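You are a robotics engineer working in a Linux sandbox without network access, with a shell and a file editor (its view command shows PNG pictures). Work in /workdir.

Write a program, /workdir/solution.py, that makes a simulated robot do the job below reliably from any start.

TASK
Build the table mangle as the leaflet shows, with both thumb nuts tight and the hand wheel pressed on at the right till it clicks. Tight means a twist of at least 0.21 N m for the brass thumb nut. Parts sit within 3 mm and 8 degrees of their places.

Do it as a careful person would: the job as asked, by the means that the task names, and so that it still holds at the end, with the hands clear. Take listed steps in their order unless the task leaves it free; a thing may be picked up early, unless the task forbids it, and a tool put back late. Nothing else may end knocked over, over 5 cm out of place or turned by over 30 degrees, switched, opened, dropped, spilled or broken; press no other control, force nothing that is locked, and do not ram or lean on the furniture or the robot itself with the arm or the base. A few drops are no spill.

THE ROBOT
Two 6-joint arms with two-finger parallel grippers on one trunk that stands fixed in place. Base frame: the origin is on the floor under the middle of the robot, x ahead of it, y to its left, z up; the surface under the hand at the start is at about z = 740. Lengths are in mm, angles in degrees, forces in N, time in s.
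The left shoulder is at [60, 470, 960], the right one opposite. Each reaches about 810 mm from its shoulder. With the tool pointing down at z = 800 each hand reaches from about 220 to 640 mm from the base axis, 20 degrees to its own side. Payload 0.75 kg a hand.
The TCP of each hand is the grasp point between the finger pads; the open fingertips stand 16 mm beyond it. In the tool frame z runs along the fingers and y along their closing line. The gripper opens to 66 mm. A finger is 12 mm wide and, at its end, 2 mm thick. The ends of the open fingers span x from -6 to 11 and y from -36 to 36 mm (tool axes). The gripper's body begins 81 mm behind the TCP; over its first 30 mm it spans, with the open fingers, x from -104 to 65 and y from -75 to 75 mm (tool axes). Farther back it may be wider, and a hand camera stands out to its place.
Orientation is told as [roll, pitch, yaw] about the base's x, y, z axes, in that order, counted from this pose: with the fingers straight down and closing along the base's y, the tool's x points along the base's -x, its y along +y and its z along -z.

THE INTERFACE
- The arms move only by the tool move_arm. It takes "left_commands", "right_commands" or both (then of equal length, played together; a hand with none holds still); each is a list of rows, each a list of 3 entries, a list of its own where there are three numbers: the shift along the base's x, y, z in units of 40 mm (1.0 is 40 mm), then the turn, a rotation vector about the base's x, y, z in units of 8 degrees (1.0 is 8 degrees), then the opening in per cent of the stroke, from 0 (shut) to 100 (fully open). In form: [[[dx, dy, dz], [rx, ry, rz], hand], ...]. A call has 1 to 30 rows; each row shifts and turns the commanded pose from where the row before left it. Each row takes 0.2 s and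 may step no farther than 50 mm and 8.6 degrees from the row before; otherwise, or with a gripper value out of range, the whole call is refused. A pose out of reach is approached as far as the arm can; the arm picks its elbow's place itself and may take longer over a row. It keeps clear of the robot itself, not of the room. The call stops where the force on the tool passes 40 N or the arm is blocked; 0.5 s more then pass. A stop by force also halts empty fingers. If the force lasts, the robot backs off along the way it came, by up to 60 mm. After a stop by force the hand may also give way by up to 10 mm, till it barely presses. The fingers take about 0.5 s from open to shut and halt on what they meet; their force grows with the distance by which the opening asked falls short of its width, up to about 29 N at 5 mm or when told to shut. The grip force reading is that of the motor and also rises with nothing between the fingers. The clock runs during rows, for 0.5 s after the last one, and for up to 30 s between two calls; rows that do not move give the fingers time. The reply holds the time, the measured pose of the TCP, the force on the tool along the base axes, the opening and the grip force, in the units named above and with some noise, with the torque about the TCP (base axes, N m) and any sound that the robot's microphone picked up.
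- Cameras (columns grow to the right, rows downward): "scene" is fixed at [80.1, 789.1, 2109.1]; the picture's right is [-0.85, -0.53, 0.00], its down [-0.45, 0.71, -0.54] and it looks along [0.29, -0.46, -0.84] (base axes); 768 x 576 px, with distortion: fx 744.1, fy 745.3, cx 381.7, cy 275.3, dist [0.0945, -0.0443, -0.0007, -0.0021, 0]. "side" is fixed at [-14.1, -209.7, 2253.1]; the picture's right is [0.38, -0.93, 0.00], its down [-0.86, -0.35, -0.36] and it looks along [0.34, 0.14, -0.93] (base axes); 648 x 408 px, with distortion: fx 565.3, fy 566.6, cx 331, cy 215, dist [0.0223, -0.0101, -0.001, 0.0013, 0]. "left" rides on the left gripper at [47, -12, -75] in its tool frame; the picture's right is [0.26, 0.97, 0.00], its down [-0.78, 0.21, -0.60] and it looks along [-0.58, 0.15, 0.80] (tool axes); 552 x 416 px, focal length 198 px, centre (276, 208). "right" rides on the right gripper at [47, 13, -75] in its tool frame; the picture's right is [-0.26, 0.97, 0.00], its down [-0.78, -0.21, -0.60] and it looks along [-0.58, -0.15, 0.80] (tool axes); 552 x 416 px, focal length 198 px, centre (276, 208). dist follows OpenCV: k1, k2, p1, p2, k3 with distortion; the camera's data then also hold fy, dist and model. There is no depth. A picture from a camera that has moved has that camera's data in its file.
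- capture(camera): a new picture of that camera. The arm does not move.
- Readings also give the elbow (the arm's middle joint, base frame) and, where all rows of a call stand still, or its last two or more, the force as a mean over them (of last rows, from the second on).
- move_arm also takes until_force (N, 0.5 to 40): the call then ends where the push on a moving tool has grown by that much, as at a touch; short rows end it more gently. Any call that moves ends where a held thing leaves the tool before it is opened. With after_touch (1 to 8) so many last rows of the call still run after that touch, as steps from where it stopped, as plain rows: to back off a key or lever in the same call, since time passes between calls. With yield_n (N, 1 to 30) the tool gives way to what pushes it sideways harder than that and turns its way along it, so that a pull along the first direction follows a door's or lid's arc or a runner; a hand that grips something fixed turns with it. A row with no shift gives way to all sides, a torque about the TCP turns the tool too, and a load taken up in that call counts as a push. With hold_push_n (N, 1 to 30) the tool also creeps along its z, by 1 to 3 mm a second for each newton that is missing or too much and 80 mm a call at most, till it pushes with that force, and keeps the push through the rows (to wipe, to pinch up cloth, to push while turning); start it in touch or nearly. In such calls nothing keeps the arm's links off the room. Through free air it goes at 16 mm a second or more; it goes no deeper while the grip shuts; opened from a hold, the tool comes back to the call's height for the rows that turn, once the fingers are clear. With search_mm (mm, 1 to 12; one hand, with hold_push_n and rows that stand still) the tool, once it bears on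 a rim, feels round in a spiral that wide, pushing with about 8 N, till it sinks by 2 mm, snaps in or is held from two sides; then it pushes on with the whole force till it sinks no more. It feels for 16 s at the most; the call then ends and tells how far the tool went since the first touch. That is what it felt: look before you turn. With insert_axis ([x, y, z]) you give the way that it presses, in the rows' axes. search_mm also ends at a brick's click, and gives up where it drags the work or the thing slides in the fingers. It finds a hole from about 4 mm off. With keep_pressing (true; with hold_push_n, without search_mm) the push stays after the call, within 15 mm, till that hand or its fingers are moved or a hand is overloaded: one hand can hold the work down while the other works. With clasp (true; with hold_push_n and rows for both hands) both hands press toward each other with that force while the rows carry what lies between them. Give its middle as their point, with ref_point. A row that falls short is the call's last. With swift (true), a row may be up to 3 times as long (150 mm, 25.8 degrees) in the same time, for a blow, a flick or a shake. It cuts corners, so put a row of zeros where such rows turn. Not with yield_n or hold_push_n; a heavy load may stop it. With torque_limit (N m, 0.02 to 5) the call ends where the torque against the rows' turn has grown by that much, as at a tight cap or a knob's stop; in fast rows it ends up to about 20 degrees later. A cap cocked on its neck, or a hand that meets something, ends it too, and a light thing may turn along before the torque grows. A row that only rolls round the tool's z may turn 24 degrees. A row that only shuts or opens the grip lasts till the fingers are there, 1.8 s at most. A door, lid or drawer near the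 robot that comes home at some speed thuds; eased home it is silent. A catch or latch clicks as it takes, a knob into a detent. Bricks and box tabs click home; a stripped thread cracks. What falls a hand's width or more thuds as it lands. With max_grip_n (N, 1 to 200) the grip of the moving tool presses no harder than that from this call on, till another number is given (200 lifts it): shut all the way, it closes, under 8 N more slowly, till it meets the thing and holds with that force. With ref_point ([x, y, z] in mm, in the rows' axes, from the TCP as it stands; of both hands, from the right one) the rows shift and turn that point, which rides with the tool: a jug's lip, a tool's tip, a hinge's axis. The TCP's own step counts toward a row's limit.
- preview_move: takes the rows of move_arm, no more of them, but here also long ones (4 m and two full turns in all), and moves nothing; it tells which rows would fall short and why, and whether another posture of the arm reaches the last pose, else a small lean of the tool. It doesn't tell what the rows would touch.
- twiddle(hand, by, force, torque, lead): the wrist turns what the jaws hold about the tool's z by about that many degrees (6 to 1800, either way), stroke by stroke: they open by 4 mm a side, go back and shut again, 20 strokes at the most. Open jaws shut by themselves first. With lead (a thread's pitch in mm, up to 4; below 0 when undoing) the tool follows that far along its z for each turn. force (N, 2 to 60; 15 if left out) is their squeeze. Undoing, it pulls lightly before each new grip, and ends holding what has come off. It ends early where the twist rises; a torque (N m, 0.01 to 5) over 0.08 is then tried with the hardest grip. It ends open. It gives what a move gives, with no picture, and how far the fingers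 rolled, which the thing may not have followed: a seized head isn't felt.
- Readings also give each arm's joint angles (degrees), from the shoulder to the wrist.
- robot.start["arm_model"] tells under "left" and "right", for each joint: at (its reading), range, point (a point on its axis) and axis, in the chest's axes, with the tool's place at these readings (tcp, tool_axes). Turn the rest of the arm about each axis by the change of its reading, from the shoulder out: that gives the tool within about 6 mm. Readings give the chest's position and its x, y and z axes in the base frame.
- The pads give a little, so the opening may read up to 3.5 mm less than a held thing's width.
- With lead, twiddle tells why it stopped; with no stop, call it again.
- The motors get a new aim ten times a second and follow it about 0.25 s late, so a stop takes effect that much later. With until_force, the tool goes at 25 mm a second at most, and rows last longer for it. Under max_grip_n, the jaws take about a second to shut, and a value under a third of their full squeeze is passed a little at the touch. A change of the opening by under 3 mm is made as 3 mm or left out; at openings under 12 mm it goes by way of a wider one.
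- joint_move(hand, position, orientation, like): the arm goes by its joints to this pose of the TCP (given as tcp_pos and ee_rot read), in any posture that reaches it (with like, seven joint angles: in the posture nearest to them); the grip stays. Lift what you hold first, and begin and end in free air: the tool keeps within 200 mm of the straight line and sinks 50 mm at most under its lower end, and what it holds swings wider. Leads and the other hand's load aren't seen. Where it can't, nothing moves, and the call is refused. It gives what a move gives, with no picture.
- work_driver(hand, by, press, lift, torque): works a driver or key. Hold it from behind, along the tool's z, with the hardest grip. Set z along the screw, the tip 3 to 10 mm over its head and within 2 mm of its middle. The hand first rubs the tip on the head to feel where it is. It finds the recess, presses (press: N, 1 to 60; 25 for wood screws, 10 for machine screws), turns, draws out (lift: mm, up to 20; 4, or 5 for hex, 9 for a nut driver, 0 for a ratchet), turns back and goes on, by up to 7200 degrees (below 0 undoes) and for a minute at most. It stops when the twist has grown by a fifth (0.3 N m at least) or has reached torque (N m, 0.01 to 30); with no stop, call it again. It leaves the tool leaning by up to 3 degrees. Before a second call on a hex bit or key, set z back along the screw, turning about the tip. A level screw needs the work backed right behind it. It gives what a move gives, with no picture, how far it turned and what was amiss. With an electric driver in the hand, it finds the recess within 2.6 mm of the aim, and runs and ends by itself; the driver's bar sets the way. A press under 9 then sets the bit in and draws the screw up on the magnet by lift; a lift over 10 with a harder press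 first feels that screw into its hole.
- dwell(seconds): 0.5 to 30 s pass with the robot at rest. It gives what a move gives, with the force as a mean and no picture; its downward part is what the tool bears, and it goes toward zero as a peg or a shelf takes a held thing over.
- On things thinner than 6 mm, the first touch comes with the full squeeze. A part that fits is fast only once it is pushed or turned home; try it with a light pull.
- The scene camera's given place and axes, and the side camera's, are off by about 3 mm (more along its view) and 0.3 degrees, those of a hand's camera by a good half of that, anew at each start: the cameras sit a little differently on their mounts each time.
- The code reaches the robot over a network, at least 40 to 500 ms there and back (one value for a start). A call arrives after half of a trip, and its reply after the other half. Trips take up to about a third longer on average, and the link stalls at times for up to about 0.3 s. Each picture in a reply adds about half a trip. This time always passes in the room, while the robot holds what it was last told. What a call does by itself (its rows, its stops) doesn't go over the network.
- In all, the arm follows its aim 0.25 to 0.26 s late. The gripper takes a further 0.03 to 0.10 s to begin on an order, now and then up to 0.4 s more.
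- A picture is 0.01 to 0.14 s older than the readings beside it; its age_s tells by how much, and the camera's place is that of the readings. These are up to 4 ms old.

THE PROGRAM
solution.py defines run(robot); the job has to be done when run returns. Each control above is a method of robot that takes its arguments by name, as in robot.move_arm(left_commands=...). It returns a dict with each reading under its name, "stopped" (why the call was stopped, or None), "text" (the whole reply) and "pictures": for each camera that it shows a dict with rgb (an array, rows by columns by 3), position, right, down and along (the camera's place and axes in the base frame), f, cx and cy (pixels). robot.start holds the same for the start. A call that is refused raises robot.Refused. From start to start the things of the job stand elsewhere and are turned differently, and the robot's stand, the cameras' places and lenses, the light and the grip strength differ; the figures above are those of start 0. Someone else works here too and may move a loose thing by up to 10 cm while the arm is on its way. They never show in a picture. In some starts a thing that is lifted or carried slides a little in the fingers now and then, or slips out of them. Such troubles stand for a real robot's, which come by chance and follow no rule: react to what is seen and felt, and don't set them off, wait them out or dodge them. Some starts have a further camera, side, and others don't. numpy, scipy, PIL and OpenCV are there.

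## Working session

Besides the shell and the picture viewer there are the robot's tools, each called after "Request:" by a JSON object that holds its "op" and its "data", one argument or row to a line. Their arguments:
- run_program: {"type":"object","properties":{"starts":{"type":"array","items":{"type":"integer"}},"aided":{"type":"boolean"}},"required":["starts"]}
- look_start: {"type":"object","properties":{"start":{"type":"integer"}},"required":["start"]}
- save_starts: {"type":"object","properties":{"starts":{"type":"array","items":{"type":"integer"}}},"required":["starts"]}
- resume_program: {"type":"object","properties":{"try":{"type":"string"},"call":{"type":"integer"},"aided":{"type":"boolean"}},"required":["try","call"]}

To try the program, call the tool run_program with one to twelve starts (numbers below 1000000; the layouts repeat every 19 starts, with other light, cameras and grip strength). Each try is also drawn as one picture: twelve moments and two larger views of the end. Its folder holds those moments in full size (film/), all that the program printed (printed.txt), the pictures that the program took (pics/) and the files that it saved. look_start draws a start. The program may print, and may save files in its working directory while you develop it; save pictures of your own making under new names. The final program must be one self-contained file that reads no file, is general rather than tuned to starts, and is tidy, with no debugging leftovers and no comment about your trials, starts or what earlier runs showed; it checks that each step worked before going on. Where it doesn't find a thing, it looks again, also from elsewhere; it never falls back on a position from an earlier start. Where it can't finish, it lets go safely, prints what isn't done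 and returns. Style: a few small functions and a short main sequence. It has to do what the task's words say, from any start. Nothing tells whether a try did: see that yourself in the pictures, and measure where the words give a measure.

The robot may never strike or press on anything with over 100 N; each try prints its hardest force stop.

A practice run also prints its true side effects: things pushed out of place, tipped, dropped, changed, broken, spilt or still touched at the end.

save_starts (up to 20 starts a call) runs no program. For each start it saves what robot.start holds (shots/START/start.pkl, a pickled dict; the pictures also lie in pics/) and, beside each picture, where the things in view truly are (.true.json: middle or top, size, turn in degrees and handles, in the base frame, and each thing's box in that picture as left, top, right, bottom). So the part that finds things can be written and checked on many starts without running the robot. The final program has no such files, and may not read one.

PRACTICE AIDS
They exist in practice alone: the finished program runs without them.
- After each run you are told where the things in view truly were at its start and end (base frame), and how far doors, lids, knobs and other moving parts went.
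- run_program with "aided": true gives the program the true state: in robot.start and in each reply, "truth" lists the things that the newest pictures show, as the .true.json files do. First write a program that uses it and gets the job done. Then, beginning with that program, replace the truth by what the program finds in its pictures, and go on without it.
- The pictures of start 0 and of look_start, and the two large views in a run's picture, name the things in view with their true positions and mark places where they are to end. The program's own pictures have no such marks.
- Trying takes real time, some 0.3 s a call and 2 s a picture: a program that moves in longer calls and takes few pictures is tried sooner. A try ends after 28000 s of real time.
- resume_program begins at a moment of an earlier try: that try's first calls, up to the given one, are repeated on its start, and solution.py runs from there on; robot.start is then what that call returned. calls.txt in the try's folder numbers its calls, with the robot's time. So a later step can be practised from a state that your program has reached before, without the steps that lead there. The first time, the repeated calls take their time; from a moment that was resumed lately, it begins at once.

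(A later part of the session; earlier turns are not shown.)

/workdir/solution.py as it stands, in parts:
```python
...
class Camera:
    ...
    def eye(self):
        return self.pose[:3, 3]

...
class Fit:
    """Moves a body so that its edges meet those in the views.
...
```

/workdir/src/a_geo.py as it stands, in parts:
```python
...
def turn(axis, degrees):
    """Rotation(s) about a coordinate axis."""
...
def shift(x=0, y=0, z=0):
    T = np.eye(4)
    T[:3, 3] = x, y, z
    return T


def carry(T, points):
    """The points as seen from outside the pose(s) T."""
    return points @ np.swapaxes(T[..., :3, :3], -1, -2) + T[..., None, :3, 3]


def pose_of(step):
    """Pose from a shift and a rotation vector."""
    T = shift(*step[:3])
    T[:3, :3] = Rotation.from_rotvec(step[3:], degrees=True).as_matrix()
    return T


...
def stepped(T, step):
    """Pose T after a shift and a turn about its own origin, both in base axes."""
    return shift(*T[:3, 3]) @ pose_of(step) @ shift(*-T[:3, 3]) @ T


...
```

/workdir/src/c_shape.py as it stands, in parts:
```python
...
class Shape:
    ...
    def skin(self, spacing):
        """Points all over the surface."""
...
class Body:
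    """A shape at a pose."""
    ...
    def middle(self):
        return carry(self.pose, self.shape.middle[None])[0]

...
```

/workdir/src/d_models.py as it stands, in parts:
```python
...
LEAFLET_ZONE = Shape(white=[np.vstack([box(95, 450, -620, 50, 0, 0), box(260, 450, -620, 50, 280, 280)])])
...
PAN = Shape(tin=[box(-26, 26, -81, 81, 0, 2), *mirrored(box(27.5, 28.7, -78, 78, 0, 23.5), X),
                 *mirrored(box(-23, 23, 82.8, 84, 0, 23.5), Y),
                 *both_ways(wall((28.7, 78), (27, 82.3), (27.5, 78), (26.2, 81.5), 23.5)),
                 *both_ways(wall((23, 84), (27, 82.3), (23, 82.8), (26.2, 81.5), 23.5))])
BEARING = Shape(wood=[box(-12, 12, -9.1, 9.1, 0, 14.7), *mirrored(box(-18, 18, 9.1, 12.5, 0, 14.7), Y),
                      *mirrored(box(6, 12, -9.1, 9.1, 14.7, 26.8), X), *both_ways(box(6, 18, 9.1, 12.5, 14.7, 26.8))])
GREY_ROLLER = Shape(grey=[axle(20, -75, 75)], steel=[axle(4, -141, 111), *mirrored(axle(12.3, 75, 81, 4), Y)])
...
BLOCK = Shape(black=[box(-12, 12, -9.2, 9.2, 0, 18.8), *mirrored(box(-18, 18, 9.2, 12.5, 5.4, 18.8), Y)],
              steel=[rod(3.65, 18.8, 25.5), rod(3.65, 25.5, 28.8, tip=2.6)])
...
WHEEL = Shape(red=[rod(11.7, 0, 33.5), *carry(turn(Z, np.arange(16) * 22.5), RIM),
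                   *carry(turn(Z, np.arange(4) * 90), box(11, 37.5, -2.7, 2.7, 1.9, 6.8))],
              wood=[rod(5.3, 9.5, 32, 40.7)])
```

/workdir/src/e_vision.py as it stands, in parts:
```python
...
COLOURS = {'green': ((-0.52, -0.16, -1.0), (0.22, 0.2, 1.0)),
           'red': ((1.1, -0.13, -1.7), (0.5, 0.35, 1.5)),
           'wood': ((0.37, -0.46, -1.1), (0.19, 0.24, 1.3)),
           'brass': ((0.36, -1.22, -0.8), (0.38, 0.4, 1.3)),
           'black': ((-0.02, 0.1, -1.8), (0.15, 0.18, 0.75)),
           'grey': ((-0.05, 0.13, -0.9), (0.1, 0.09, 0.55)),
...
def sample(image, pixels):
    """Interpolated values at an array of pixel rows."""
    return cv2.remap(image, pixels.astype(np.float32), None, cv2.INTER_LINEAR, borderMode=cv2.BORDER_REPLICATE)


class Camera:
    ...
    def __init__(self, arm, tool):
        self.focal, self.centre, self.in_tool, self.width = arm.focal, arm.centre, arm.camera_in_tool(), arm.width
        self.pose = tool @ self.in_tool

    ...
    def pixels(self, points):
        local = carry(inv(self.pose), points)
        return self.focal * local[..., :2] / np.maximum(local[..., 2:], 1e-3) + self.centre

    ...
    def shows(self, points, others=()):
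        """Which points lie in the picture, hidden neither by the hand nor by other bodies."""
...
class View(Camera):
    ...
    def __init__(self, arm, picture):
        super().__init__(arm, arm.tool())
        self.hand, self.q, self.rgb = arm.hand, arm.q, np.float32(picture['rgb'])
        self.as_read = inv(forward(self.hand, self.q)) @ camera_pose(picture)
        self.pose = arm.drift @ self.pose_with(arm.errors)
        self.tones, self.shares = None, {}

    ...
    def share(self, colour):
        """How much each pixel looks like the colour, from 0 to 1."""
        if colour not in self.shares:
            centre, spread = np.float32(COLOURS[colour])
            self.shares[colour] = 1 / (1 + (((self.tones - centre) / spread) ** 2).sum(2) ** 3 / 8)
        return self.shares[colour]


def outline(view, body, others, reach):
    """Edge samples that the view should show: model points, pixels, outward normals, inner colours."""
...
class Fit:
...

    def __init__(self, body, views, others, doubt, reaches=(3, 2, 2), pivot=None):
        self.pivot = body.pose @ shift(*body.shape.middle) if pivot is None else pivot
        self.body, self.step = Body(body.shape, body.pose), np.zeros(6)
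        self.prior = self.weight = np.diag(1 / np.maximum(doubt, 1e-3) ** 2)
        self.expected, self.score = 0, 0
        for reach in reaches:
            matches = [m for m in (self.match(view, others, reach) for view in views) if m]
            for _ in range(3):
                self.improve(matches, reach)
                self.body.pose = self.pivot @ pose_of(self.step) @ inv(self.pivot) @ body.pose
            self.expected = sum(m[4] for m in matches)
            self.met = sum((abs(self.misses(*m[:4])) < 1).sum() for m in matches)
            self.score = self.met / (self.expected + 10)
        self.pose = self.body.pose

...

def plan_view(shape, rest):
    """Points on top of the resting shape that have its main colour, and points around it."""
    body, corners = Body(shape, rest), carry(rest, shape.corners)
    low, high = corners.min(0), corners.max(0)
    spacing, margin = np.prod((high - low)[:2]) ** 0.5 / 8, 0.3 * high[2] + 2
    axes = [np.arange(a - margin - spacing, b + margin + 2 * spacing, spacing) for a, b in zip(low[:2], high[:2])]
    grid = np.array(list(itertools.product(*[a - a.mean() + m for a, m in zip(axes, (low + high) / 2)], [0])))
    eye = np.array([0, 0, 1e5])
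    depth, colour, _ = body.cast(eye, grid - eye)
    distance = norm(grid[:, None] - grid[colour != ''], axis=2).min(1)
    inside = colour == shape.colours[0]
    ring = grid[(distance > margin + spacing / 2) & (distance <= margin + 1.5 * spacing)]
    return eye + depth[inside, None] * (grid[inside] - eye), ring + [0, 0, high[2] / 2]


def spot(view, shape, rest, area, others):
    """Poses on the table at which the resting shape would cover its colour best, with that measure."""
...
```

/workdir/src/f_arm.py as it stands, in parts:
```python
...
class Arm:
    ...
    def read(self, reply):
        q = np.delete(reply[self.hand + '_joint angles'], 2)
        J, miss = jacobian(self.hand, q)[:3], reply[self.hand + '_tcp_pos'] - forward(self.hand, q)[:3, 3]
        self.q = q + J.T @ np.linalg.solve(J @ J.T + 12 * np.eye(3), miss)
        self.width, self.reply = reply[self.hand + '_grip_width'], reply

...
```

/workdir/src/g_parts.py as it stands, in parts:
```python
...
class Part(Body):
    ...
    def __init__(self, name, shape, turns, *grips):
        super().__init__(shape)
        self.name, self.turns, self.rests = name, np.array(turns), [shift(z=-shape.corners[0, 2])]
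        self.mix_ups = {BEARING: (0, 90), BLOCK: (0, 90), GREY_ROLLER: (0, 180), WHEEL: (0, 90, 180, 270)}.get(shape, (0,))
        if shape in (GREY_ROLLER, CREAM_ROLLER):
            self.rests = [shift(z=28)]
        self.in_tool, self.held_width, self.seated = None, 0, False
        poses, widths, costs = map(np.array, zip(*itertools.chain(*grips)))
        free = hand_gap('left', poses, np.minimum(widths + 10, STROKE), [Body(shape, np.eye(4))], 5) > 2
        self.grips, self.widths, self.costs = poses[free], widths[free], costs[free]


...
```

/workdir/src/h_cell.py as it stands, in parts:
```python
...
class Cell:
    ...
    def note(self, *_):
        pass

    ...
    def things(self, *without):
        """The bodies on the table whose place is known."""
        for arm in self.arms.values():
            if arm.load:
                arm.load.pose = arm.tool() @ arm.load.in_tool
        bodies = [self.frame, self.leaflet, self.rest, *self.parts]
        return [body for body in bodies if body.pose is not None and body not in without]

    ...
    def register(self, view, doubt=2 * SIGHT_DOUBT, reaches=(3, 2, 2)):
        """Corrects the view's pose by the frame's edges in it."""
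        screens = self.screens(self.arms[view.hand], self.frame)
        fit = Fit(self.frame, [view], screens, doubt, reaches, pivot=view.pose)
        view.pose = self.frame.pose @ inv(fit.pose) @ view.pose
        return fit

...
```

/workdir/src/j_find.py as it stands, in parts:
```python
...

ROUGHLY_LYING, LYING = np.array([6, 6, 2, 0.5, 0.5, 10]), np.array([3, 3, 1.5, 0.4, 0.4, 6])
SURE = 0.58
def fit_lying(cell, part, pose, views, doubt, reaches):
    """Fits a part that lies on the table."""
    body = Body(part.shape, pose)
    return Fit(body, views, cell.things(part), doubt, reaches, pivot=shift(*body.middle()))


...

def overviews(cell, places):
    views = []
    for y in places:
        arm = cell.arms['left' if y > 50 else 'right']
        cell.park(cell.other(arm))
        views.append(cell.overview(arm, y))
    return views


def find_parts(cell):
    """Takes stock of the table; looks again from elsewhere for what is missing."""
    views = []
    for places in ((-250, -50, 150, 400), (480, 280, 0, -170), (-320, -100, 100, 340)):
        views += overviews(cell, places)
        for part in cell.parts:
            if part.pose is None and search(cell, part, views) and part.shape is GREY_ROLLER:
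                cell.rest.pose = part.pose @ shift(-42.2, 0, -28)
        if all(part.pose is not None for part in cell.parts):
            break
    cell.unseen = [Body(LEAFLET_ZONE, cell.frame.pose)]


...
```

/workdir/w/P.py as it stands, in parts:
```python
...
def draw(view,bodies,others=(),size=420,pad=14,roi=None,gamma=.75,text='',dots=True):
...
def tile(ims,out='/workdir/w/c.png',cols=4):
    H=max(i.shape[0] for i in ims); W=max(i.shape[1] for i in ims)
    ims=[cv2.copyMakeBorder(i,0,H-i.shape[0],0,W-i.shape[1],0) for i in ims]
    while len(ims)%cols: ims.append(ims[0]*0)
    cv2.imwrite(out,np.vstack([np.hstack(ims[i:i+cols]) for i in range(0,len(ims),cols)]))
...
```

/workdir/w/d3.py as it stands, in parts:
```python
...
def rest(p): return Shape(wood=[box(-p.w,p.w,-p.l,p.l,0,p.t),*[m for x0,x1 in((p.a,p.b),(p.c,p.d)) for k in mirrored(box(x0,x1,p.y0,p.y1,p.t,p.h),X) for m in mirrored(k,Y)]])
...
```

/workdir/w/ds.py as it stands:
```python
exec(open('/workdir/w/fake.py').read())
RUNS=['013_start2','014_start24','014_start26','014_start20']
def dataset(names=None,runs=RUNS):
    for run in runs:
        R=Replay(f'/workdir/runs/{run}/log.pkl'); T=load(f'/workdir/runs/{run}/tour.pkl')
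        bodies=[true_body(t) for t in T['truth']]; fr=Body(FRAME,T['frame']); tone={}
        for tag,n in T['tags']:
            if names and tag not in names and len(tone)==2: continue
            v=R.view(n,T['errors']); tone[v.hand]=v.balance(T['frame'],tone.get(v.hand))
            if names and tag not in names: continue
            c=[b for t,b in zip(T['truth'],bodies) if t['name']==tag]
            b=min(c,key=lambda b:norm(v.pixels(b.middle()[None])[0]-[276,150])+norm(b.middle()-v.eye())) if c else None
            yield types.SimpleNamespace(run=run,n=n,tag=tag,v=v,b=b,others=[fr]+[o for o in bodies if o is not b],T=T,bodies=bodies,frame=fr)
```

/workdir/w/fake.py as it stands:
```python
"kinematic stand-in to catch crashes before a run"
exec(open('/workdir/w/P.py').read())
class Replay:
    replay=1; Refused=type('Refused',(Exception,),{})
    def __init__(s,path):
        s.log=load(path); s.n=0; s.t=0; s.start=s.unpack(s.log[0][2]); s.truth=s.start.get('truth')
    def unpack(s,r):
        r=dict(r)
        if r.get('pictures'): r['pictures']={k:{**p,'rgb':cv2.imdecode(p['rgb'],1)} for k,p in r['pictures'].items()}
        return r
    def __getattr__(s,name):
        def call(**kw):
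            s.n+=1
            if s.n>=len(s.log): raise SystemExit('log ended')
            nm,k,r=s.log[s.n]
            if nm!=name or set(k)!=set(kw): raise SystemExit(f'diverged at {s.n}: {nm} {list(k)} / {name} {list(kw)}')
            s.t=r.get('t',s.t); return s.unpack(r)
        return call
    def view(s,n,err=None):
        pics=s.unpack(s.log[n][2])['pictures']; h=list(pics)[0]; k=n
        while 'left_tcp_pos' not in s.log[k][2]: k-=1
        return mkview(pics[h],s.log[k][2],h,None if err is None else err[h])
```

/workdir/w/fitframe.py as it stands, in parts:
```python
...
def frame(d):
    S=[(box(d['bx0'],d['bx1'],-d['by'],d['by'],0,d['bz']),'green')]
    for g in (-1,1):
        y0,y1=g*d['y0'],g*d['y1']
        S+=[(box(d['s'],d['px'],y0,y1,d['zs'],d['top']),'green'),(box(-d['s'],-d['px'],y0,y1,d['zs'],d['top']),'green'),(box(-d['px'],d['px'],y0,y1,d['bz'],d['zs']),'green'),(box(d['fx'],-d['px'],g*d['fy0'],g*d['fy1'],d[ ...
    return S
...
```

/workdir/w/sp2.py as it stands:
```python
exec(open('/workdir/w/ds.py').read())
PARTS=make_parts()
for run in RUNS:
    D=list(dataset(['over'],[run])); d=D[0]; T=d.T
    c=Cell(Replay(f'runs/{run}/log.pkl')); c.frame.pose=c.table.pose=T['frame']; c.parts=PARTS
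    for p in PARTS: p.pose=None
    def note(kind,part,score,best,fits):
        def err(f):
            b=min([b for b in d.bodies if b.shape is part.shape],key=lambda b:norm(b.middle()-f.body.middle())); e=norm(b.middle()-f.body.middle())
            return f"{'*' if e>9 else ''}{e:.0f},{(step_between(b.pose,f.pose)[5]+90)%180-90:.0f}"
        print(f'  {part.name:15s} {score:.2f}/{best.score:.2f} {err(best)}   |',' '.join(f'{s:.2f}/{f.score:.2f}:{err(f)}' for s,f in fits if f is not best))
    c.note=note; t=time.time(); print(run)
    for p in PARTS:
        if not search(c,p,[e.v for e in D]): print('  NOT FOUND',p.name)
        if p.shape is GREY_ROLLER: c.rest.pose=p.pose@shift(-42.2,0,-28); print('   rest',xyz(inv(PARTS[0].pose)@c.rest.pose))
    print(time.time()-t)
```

```bash
cd /workdir && cat > w/d4.py <<'E'
exec(open('/workdir/w/ds.py').read())
ims=[]
for d in dataset(['over','drip pan']):
    b=[b for b in d.bodies if b.shape is PAN][0]
    if d.v.shows(carry(b.pose,PAN.skin(10))).mean()<.7 or norm(d.v.eye()-b.middle())>480: continue
    f=Fit(b,[d.v],[],np.array([6,6,2,.5,.5,3]),(5,3,2,2))
    ims.append(draw(d.v,[f.body],size=400,text=f'{d.run} {f.score:.2f}'))
print(len(ims)); tile(ims[:16])
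E
python w/d4.py
```

```text
17
```

View /workdir/w/c.png

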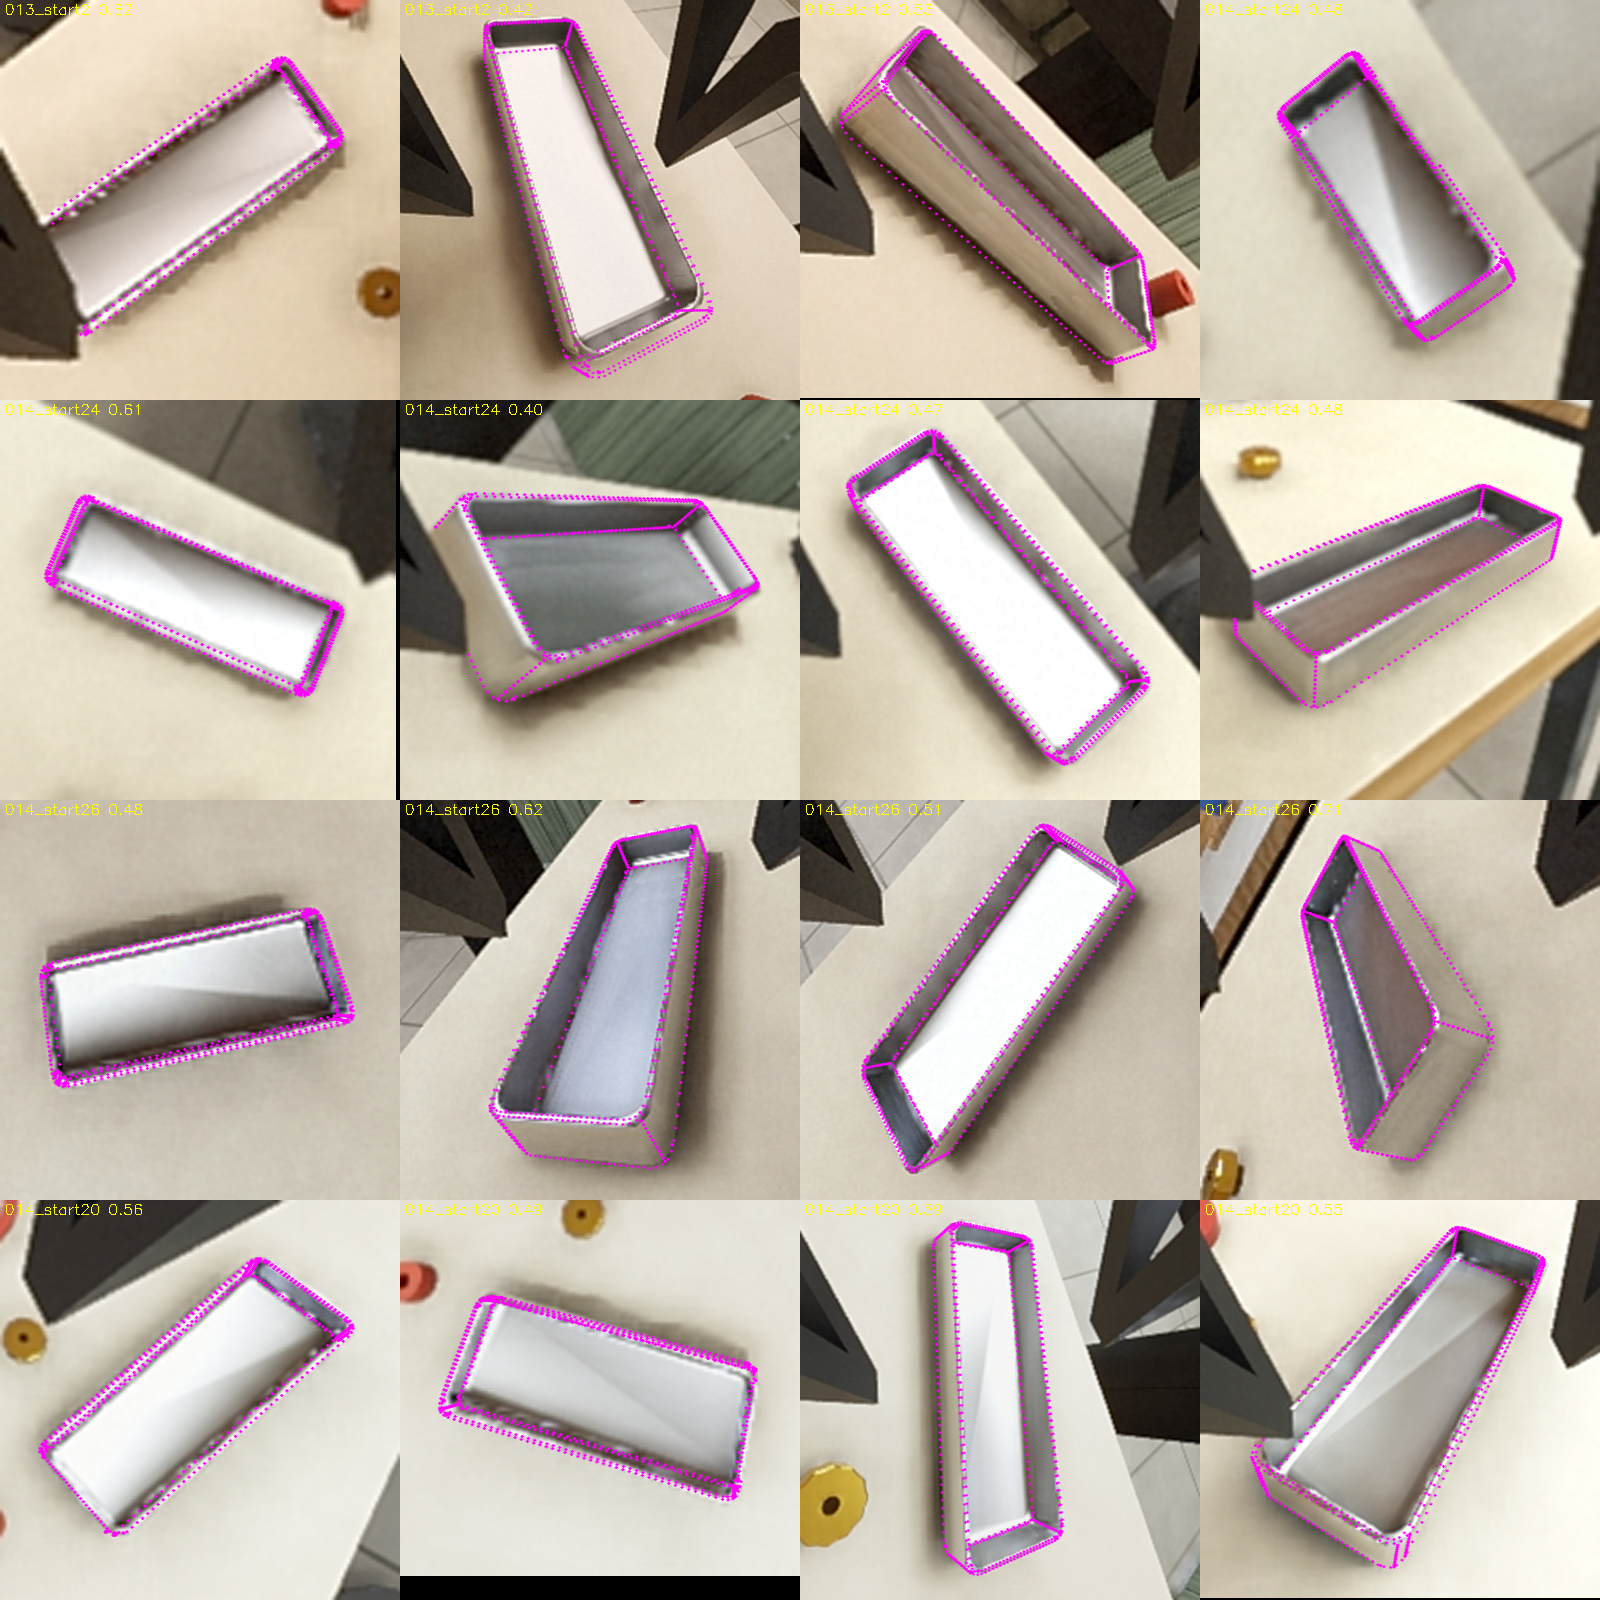

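```bash
cd /workdir && python - <<'E'
p='/workdir/src/e_vision.py'; s=open(p).read()
s=s.replace("""    def __init__(self, body, views, others, doubt, reaches=(3, 2, 2), pivot=None):
        self.pivot = body.pose @ shift(*body.shape.middle) if pivot is None else pivot
        self.body, self.step = Body(body.shape, body.pose), np.zeros(6)
""","""    def __init__(self, body, views, others, doubt, pivot, reaches=(3, 2, 2), step=np.zeros(6)):
        self.pivot, self.step = pivot, step
        self.body = Body(body.shape, pivot @ pose_of(step) @ inv(pivot) @ body.pose)
""")
s=s.replace('''def plan_view(''','''def best_fit(body, views, others, doubt, pivot):
    """Like Fit, but begun from the most promising of many trial steps."""
    random, starts = np.random.default_rng(0), [np.zeros(6)]
    outlines = [(view, *outline(view, body, others, 3)) for view in views]
    outlines = [(view, *(a[::len(a) // 120 + 1] for a in arrays)) for view, *arrays in outlines if len(arrays[0]) > 5]

    def merit(steps):
        poses, total = pivot @ pose_of(steps) @ inv(pivot) @ body.pose, -0.004 * ((steps / doubt) ** 2).sum(1)
        for view, points, _, normals, inner in outlines:
            within, beyond = (view.pixels(carry(poses, points)) + s * normals for s in (-1.8, 1.8))
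            fit = np.tanh(norm(np.sqrt(sample(view.rgb, within)) - np.sqrt(sample(view.rgb, beyond)), axis=2) / 2)
            for colour in set(inner) & set(COLOURS):
                a, b = (sample(view.share(colour), pixels[:, inner == colour]) for pixels in (within, beyond))
                fit[:, inner == colour] += 0.7 * (a - b) + 0.3 * a
            total += fit.mean(1) / len(outlines)
        return total

    steps = random.normal(size=(1500, 6)) * doubt
    steps = steps[np.argsort(-merit(steps))[:25]]
    for scale in (0.25, 0.1):
        trials = steps[:, None] + random.normal(size=(len(steps), 40, 6)) * doubt * scale
        merits = merit(trials.reshape(-1, 6)).reshape(len(steps), -1)
        steps = trials[np.arange(len(steps)), merits.argmax(1)][np.argsort(-merits.max(1))]
    for step in steps:
        if len(starts) < 4 and all(norm((step - start) / doubt) > 0.8 for start in starts[1:]):
            starts.append(step)
    fits = [Fit(body, views, others, doubt, pivot, (3, 3, 2, 2), step) for step in starts]
    return max(fits, key=lambda fit: fit.score + 0.5 * merit(fit.step[None])[0])


def plan_view(''')
open(p,'w').write(s)
p='/workdir/src/a_geo.py'; s=open(p).read()
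s=s.replace('''    """Pose from a shift and a rotation vector."""
    T = shift(*step[:3])
    T[:3, :3] = Rotation.from_rotvec(step[3:], degrees=True).as_matrix()
''','''    """Pose(s) from a shift and a rotation vector."""
    T = np.tile(np.eye(4), step.shape[:-1] + (1, 1))
    T[..., :3, 3], T[..., :3, :3] = step[..., :3], Rotation.from_rotvec(step[..., 3:], degrees=True).as_matrix()
''')
open(p,'w').write(s)
p='/workdir/src/h_cell.py'; s=open(p).read()
s=s.replace("Fit(self.frame, [view], screens, doubt, reaches, pivot=view.pose)","Fit(self.frame, [view], screens, doubt, view.pose, reaches)")
open(p,'w').write(s)

p='/workdir/src/j_find.py'; s=open(p).read()
a=s.index("ROUGHLY_LYING"); b=s.index("def overviews")
s=s[:a]+'''ROUGHLY_LYING, LYING = np.array([5, 5, 1.5, 0.4, 0.4, 8]), np.array([2.5, 2.5, 1.5, 0.4, 0.4, 4])


def search(cell, part, views):
    """Looks for the part all over the table in the views, and takes the best fit for its pose if it is good."""
    def area(step):
        x, y = np.meshgrid(np.arange(-270, 260, step), np.arange(-620, 560, step))
        return carry(cell.table.pose, np.dstack([x, y, 0 * x]))

    part.pose, fits = None, []
    others = cell.things() + [Body(LEAFLET_ZONE, cell.frame.pose)]
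    found = [(colour, pose, view) for view in views for rest in part.rests
             for colour, pose in spot(view, part.shape, rest, area, others)]
    found.sort(key=lambda item: -item[0])
    for colour, pose, view in found[:5]:
        if colour > found[0][0] - 0.25 and all(norm(pose[:3, 3] - fit.pose[:3, 3]) > 6 for _, fit in fits):
            near = [v for v in views if v is view or v.shows(carry(pose, part.shape.skin(10)), others).mean() > 0.6]
            pivot = shift(*pose[:3, 3])
            for yaw in part.mix_ups:
                turned = Body(part.shape, pivot @ turn(Z, yaw) @ inv(pivot) @ pose)
                first = best_fit(turned, [view], cell.things(), ROUGHLY_LYING, pivot)
                fits.append((colour, Fit(first.body, near, cell.things(), LYING, pivot)))
    if fits:
        colour, best = max(fits, key=lambda item: item[1].score + 0.3 * item[0])
        cell.note('search', part, colour, best, fits)
        if best.score + 0.3 * colour > 0.65 * part.clearness:
            part.pose = best.pose
    return part.pose is not None


'''+s[b:]
s=s.replace("""            if part.pose is None and search(cell, part, views) and part.shape is GREY_ROLLER:
                cell.rest.pose = part.pose @ shift(-42.2, 0, -28)
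""","""            if part.pose is None and search(cell, part, views) and part.shape is GREY_ROLLER:
                cell.rest.pose = rest_under(cell, part)
""")
s=s.replace('''def find_parts(cell):''','''def rest_under(cell, roller):
    """The pose of the rest, which holds both rollers side by side."""
    axis, middle = roller.pose[:3, 1], roller.pose[:3, 3]
    pose = shift(*middle[:2], cell.table.pose[2, 3]) @ turn(Z, np.degrees(np.arctan2(-axis[0], axis[1])))
    return pose @ shift(-42.2 * np.sign(pose[0, 0]))


def find_parts(cell):''')
open(p,'w').write(s)
p='/workdir/src/g_parts.py'; s=open(p).read()
s=s.replace("""        if shape in (GREY_ROLLER""","""        self.clearness = 0.75 if shape is PAN else 1
        if shape in (GREY_ROLLER""")
open(p,'w').write(s)
E
sed -i "s/c.rest.pose=p.pose@shift(-42.2,0,-28)/c.rest.pose=rest_under(c,p)/" w/sp2.py; python w/sp2.py | cut -c1-150
sed -i "s/f=Fit(b,\[d.v\],\[\],np.array(\[6,6,2,.5,.5,3\]),(5,3,2,2))/f=best_fit(b,[d.v],[],ROUGHLY_LYING,shift(*b.middle()))/" w/d4.py; python w/d4.py
```

```text
013_start2
  cream roller    0.66/0.72 6,-1   | 0.50/0.13:*555,63 0.49/0.17:*667,30 0.48/0.32:*44,31
  grey roller     0.87/0.70 *26,-1   | 0.87/0.67:8,-1 0.76/0.66:8,-0 0.76/0.68:*26,-1
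   rest [-43.19   1.64 -26.95   0.05   0.02  -0.19]
  top bar         0.73/0.74 6,0   | 0.74/0.73:6,0 0.64/0.72:6,0
  hand wheel      0.93/0.64 5,18   | 0.93/0.62:5,32 0.93/0.62:5,-60 0.93/0.61:5,-67
  drip pan        0.62/0.59 6,0   | 0.45/0.19:*81,6 0.43/0.05:*284,-7 0.42/0.52:7,4 0.40/0.24:*214,6
  feed board      0.90/0.78 5,-1   | 
  bearing         0.90/0.78 5,-0   | 0.90/0.45:2,79 0.84/0.39:*12,-85 0.84/0.73:4,-1 0.84/0.41:3,90 0.84/0.75:5,-0 0.77/0.42:2,-84 0.77/0.73:4,-1
  pressure block  0.75/0.78 4,-0   | 0.75/0.52:4,-71 0.74/0.75:4,-1 0.74/0.52:4,-86
  buffer          0.85/0.87 4,36   | 0.86/0.86:5,69
  thumb nut       0.82/0.89 4,-29   | 0.77/0.70:5,10 0.73/0.73:5,56
  bearing         0.84/0.73 4,-1   | 0.84/0.39:*12,-85 0.77/0.42:2,-84 0.77/0.73:4,-1 0.71/0.55:*254,-4 0.71/0.37:*262,83 0.69/0.39:*362,5 0.69/0.42:*
  pressure block  0.74/0.75 4,-1   | 0.74/0.52:4,-86
  buffer          0.86/0.86 5,69   | 0.78/0.77:4,-36
  thumb nut       0.73/0.73 5,56   | 0.77/0.70:5,10
11.836400747299194
014_start24
  cream roller    0.81/0.69 2,0   | 
  grey roller     0.90/0.67 3,1   | 0.90/0.65:*31,-0
   rest [ 43.59  -0.58 -26.41  -0.09  -0.02   0.33]
  top bar         0.72/0.73 1,0   | 0.73/0.72:1,0
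  hand wheel      0.91/0.48 1,-62   | 0.91/0.48:1,-72 0.91/0.48:1,32 0.91/0.47:1,50
  drip pan        0.57/0.45 3,-0   | 0.48/0.42:2,-0 0.47/0.45:2,1 0.42/0.23:*649,3
  feed board      0.89/0.77 1,0   | 
  bearing         0.91/0.65 2,0   | 0.91/0.42:6,85 0.86/0.52:1,-1 0.86/0.35:7,84 0.86/0.27:5,75 0.86/0.47:1,-2
  pressure block  0.85/0.49 2,-1   | 0.86/0.46:1,0 0.86/0.31:1,-76 0.85/0.36:1,-71 0.82/0.48:1,2 0.82/0.37:1,-72
  buffer          0.87/0.58 2,-2   | 0.90/0.49:3,84 0.85/0.50:1,-1
  thumb nut       0.72/0.55 4,-61   | 0.68/0.51:4,-80 0.54/0.47:2,-40
  bearing         0.81/0.59 1,-0   | 0.86/0.52:1,-1 0.86/0.35:7,84 0.86/0.27:5,75 0.86/0.47:1,-2 0.81/0.31:4,-67
  pressure block  0.82/0.48 1,2   | 0.82/0.37:1,-72 0.66/0.32:1,60 0.66/0.27:2,-46 0.59/0.34:*316,30 0.59/0.26:*320,-62
  buffer          0.90/0.49 3,84   | 0.65/0.46:1,-18
  thumb nut       0.68/0.51 4,-80   | 0.54/0.47:2,-40 0.49/0.47:4,-40
10.465525150299072
014_start26
  cream roller    0.79/0.71 2,1   | 0.63/0.74:2,1
  grey roller     0.90/0.65 3,0   | 0.90/0.61:*31,1 0.80/0.60:*32,1 0.80/0.66:3,0
   rest [ 40.65   0.12 -27.11  -0.04   0.    -0.41]
  top bar         0.67/0.81 2,1   | 0.61/0.71:3,1
  hand wheel      0.91/0.75 3,3   | 0.91/0.67:3,-76 0.91/0.66:3,11 0.91/0.64:3,-56
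  drip pan        0.47/0.50 2,-0   | 0.59/0.28:*21,2 0.38/0.12:*821,-25 0.36/0.26:*619,-10
  feed board      0.85/0.77 2,1   | 
  bearing         0.90/0.74 2,0   | 0.90/0.39:2,-68 0.86/0.59:2,-0 0.86/0.45:6,-80 0.80/0.38:5,-82 0.80/0.53:2,-0 0.76/0.41:*337,-79 0.76/0.40:*328,-6
  pressure block  0.88/0.66 1,0   | 0.88/0.50:2,-67 0.82/0.66:2,-0 0.82/0.53:2,-71
  buffer          0.89/0.83 1,-22   | 0.88/0.78:2,-37
  thumb nut       0.66/0.88 2,-72   | 0.76/0.73:3,-53
  bearing         0.86/0.59 2,-0   | 0.86/0.45:6,-80 0.80/0.38:5,-82 0.80/0.53:2,-0 0.76/0.41:*337,-79 0.76/0.40:*328,-6 0.71/0.40:*390,-13 0.71/0.40:
  pressure block  0.82/0.66 2,-0   | 0.82/0.53:2,-71 0.67/0.35:1,63 0.67/0.39:1,-58
  buffer          0.88/0.78 2,-37   | 
  thumb nut       0.76/0.73 3,-53   | 
11.395190715789795
014_start20
  cream roller    0.65/0.72 5,-1   | 0.62/0.70:5,-1 0.50/0.25:*444,-49
  grey roller     0.82/0.76 6,-1   | 0.83/0.68:*24,-1 0.83/0.75:6,-1 0.82/0.68:*24,-1
   rest [-43.22  -0.14 -26.59  -0.06  -0.02 179.96]
  top bar         0.74/0.90 4,0   | 
  hand wheel      0.88/0.78 4,-1   | 0.88/0.73:4,88 0.88/0.74:4,88 0.88/0.74:4,-1
  drip pan        0.45/0.51 4,1   | 0.42/0.52:4,-1 0.32/0.28:*393,-79 0.30/0.09:*184,72 0.30/0.14:*367,55
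  feed board      0.61/0.83 4,-0   | 
  bearing         0.79/0.83 3,0   | 0.84/0.33:3,74 0.84/0.77:3,1 0.80/0.40:5,-87 0.80/0.80:3,-1 0.79/0.45:6,90 0.72/0.49:*286,24 0.72/0.49:*290,-78
  pressure block  0.86/0.76 3,1   | 0.86/0.54:2,-70 0.83/0.71:3,-0 0.83/0.53:3,-68
  buffer          0.84/0.86 2,28   | 0.83/0.86:2,-64
  thumb nut       0.86/0.80 3,28   | 0.70/0.77:3,24
  bearing         0.80/0.80 3,-1   | 0.84/0.33:3,74 0.84/0.77:3,1 0.80/0.40:5,-87 0.72/0.49:*286,24 0.72/0.49:*290,-78 0.71/0.46:*295,-77 0.71/0.41:*2
  pressure block  0.83/0.71 3,-0   | 0.83/0.53:3,-68 0.66/0.36:8,50 0.66/0.32:4,-33
  buffer          0.83/0.86 2,-64   | 
  thumb nut       0.70/0.77 3,24   | 
11.164090394973755
17
```

View /workdir/w/c.png

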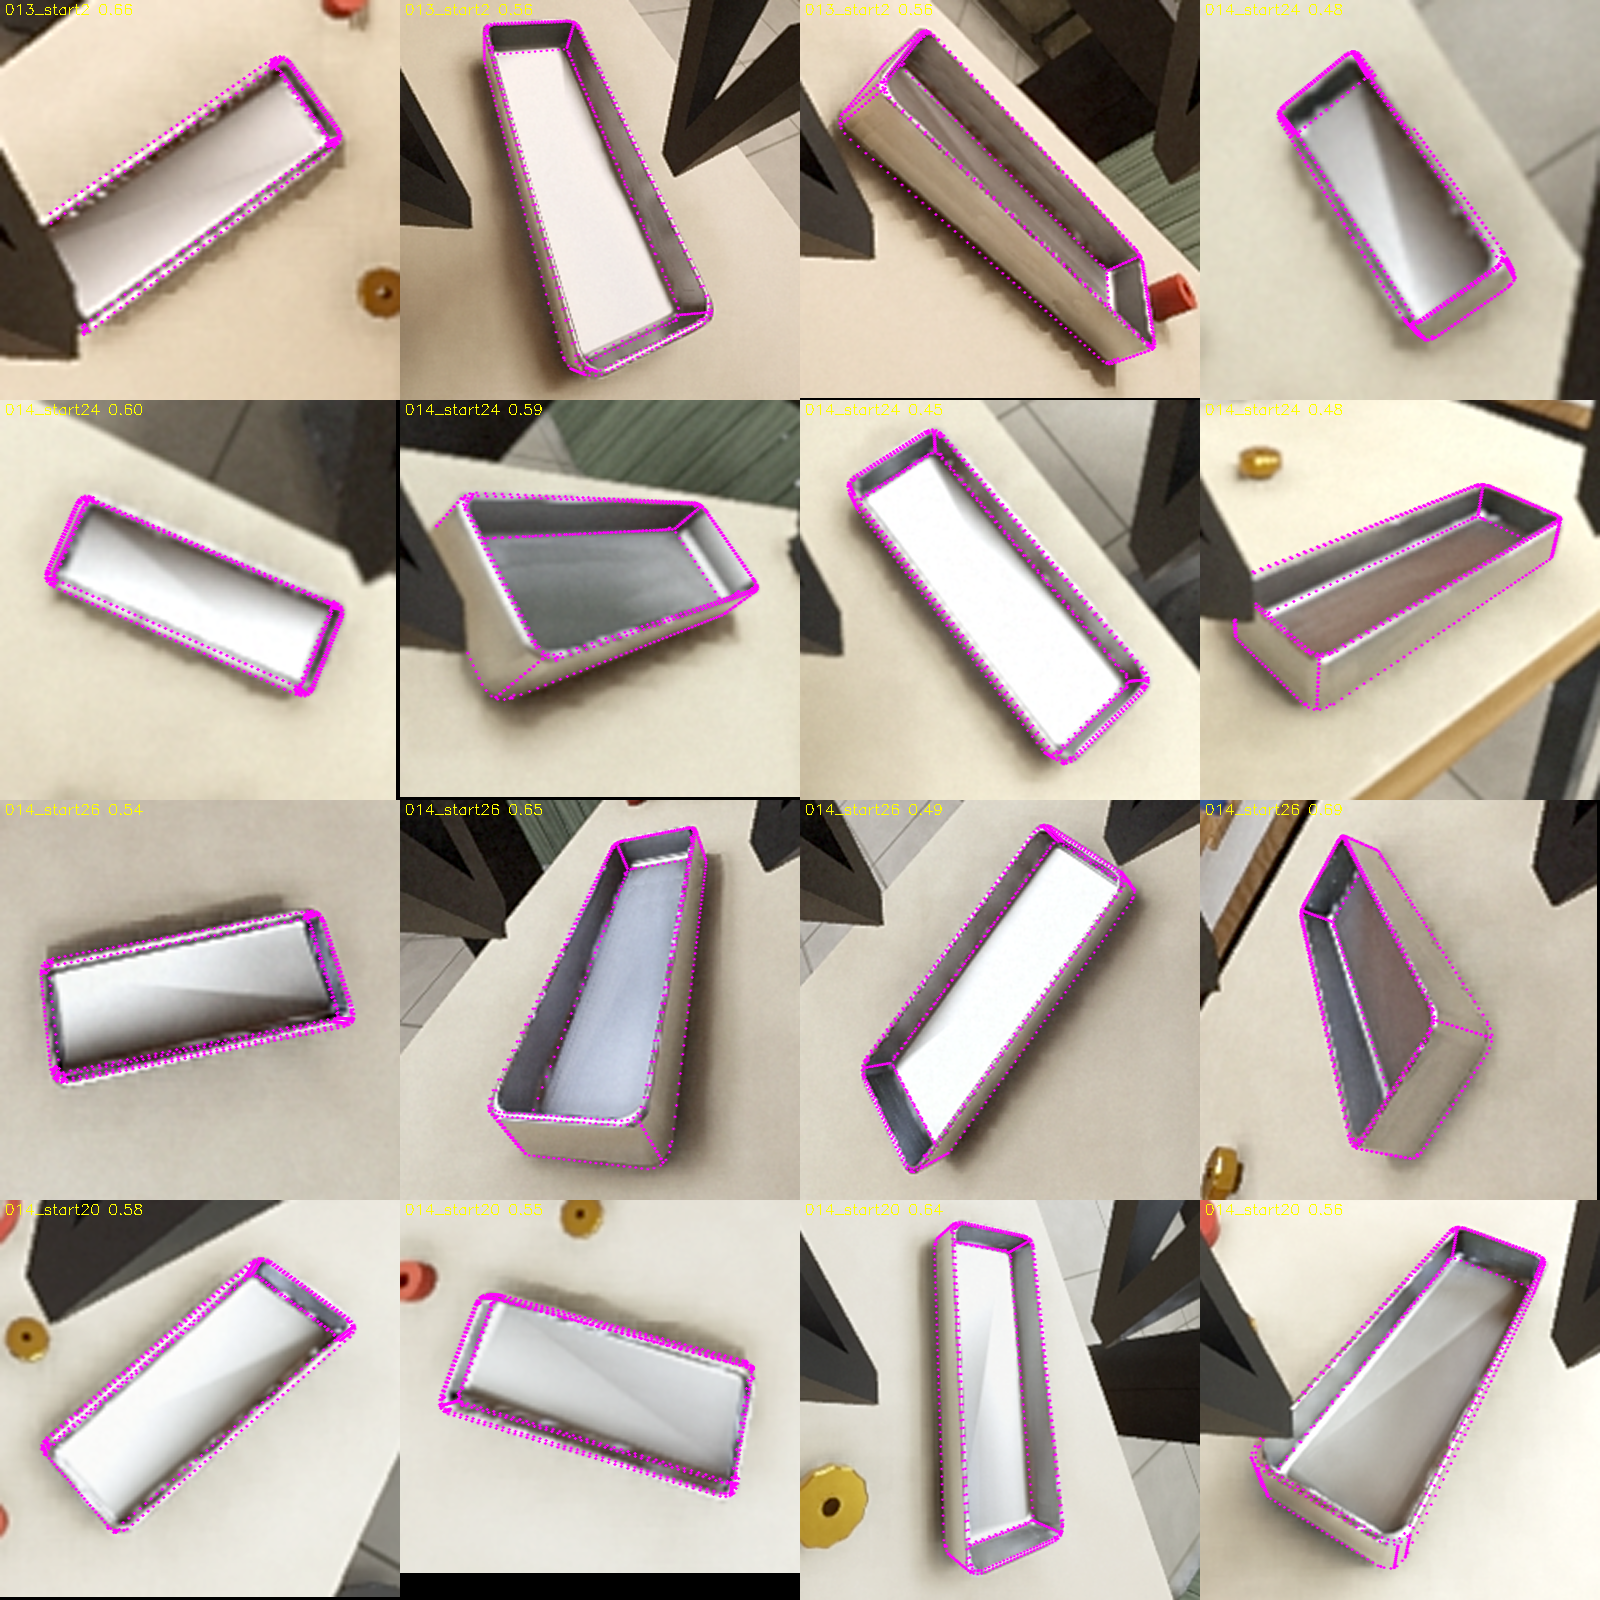

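```bash
cd /workdir && python - <<'E'
p='/workdir/src/j_find.py'; s=open(p).read()
s=s.replace('''def search(cell''','''def fit_lying(part, pose, views, others, doubt):
    """Fits a part that lies on the table, also turned in the ways that look much alike."""
    pivot = shift(*pose[:3, 3])
    fit = best_fit(Body(part.shape, pose), views, others, doubt, pivot)
    if len(part.look_alikes) > 1:
        bodies = [Body(part.shape, fit.pose @ T) for T in part.look_alikes]
        body = max(bodies, key=lambda body: Fit(body, views, others, np.zeros(6), pivot, (2,)).score)
        fit = Fit(body, views, others, LYING, shift(*body.pose[:3, 3]))
    return fit


def search(cell''')
s=s.replace("""            pivot = shift(*pose[:3, 3])
            for yaw in part.mix_ups:
                turned = Body(part.shape, pivot @ turn(Z, yaw) @ inv(pivot) @ pose)
                first = best_fit(turned, [view], cell.things(), ROUGHLY_LYING, pivot)
                fits.append((colour, Fit(first.body, near, cell.things(), LYING, pivot)))
""","""            for yaw in (0, 90) if part.shape in (BEARING, BLOCK) else (0,):
                turned = stepped(pose, np.array([0, 0, 0, 0, 0, yaw]))
                fits.append((colour, fit_lying(part, turned, near, cell.things(), ROUGHLY_LYING)))
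""")
s=s.replace("np.array([2.5, 2.5, 1.5, 0.4, 0.4, 4])\n","np.array([2.5, 2.5, 1.5, 0.4, 0.4, 4])\n\n",0)
open(p,'w').write(s)
p='/workdir/src/g_parts.py'; s=open(p).read()
s=s.replace("""self.mix_ups = {BEARING: (0, 90), BLOCK: (0, 90), GREY_ROLLER: (0, 180), WHEEL: (0, 90, 180, 270)}.get(shape, (0,))""","""self.look_alikes = turn(Z, {GREY_ROLLER: (0, 180), WHEEL: range(0, 360, 8)}.get(shape, (0,)))""")
open(p,'w').write(s)
E
sed -i 's/{(step_between(b.pose,f.pose)\[5\]+90)%180-90:.0f}/{step_between(b.pose,f.pose)[5]:.0f}/' w/sp2.py; python w/sp2.py | cut -c1-120 | grep -v "bearing\|block\|buffer\|nut"
```

```text
013_start2
  cream roller    0.66/0.74 6,180   | 0.50/0.14:*555,63 0.49/0.16:*668,-152 0.48/0.31:*44,32
  grey roller     0.87/0.67 *26,179   | 0.76/0.66:8,-1
   rest [-43.38   0.95 -27.08   0.03   0.01  -0.28]
  top bar         0.74/0.74 6,-180   | 0.73/0.73:6,0 0.64/0.74:6,-180
  hand wheel      0.93/0.77 5,-1   | 
  drip pan        0.62/0.63 6,-0   | 0.45/0.18:*81,-174 0.43/0.08:*282,-11 0.42/0.49:7,-175 0.40/0.21:*216,-174
  feed board      0.90/0.76 5,-1   | 
18.6292564868927
014_start24
  cream roller    0.81/0.72 1,0   | 
  grey roller     0.90/0.65 2,-0   | 
   rest [ 43.69  -0.15 -27.15  -0.05  -0.01  -0.42]
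  top bar         0.73/0.71 1,0   | 0.72/0.71:1,-180
  hand wheel      0.91/0.55 1,179   | 
  drip pan        0.57/0.46 3,-1   | 0.47/0.48:2,1 0.42/0.22:*648,-178
  feed board      0.89/0.80 1,0   | 
18.403800010681152
014_start26
  cream roller    0.79/0.74 2,1   | 0.63/0.75:2,-179
  grey roller     0.90/0.66 3,0   | 0.80/0.66:3,0
   rest [ 41.35   0.35 -27.6   -0.02   0.    -0.35]
  top bar         0.67/0.83 2,1   | 0.61/0.65:6,-179
  hand wheel      0.91/0.78 3,0   | 
  drip pan        0.47/0.55 2,1   | 0.59/0.38:*9,-0 0.38/0.12:*822,154 0.36/0.30:*619,169
  feed board      0.85/0.76 2,1   | 
17.474737405776978
014_start20
  cream roller    0.65/0.71 5,179   | 0.62/0.70:5,-1 0.50/0.30:*442,-47
  grey roller     0.82/0.75 6,-1   | 0.83/0.75:6,-1
   rest [-43.57  -0.14 -26.67  -0.09   0.   179.98]
  top bar         0.74/0.92 4,-180   | 
  hand wheel      0.88/0.77 5,-1   | 
  drip pan        0.45/0.51 3,180   | 0.42/0.50:4,-1 0.32/0.29:*394,-79 0.30/0.13:*188,-114 0.30/0.15:*367,-125
  feed board      0.61/0.83 4,-0   | 
15.796170473098755
```

```bash
cd /workdir && cat > w/d5.py <<'E'
exec(open('/workdir/w/ds.py').read())
ims=[]
for d in dataset(['over']):
  for S in (GREY_ROLLER,WHEEL):
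    b=[b for b in d.bodies if b.shape is S][0]
    if d.v.shows(carry(b.pose,S.skin(10))).mean()<.6: continue
    o=[x for x in d.bodies if x is not b]+[d.frame]
    f=best_fit(b,[d.v],o,ROUGHLY_LYING,shift(*b.middle()))
    sc=[Fit(Body(S,f.pose@turn(Z,a)),[d.v],o,np.zeros(6),f.pose,(2,)) for a in (0,180)]
    ims.append(draw(d.v,[f.body],size=400,dots=False,text=f'{d.run} '+' '.join(f'{x.met}/{x.expected}' for x in sc)))
print(len(ims)); tile(ims[:12])
E
python w/d5.py
```

```text
16
```

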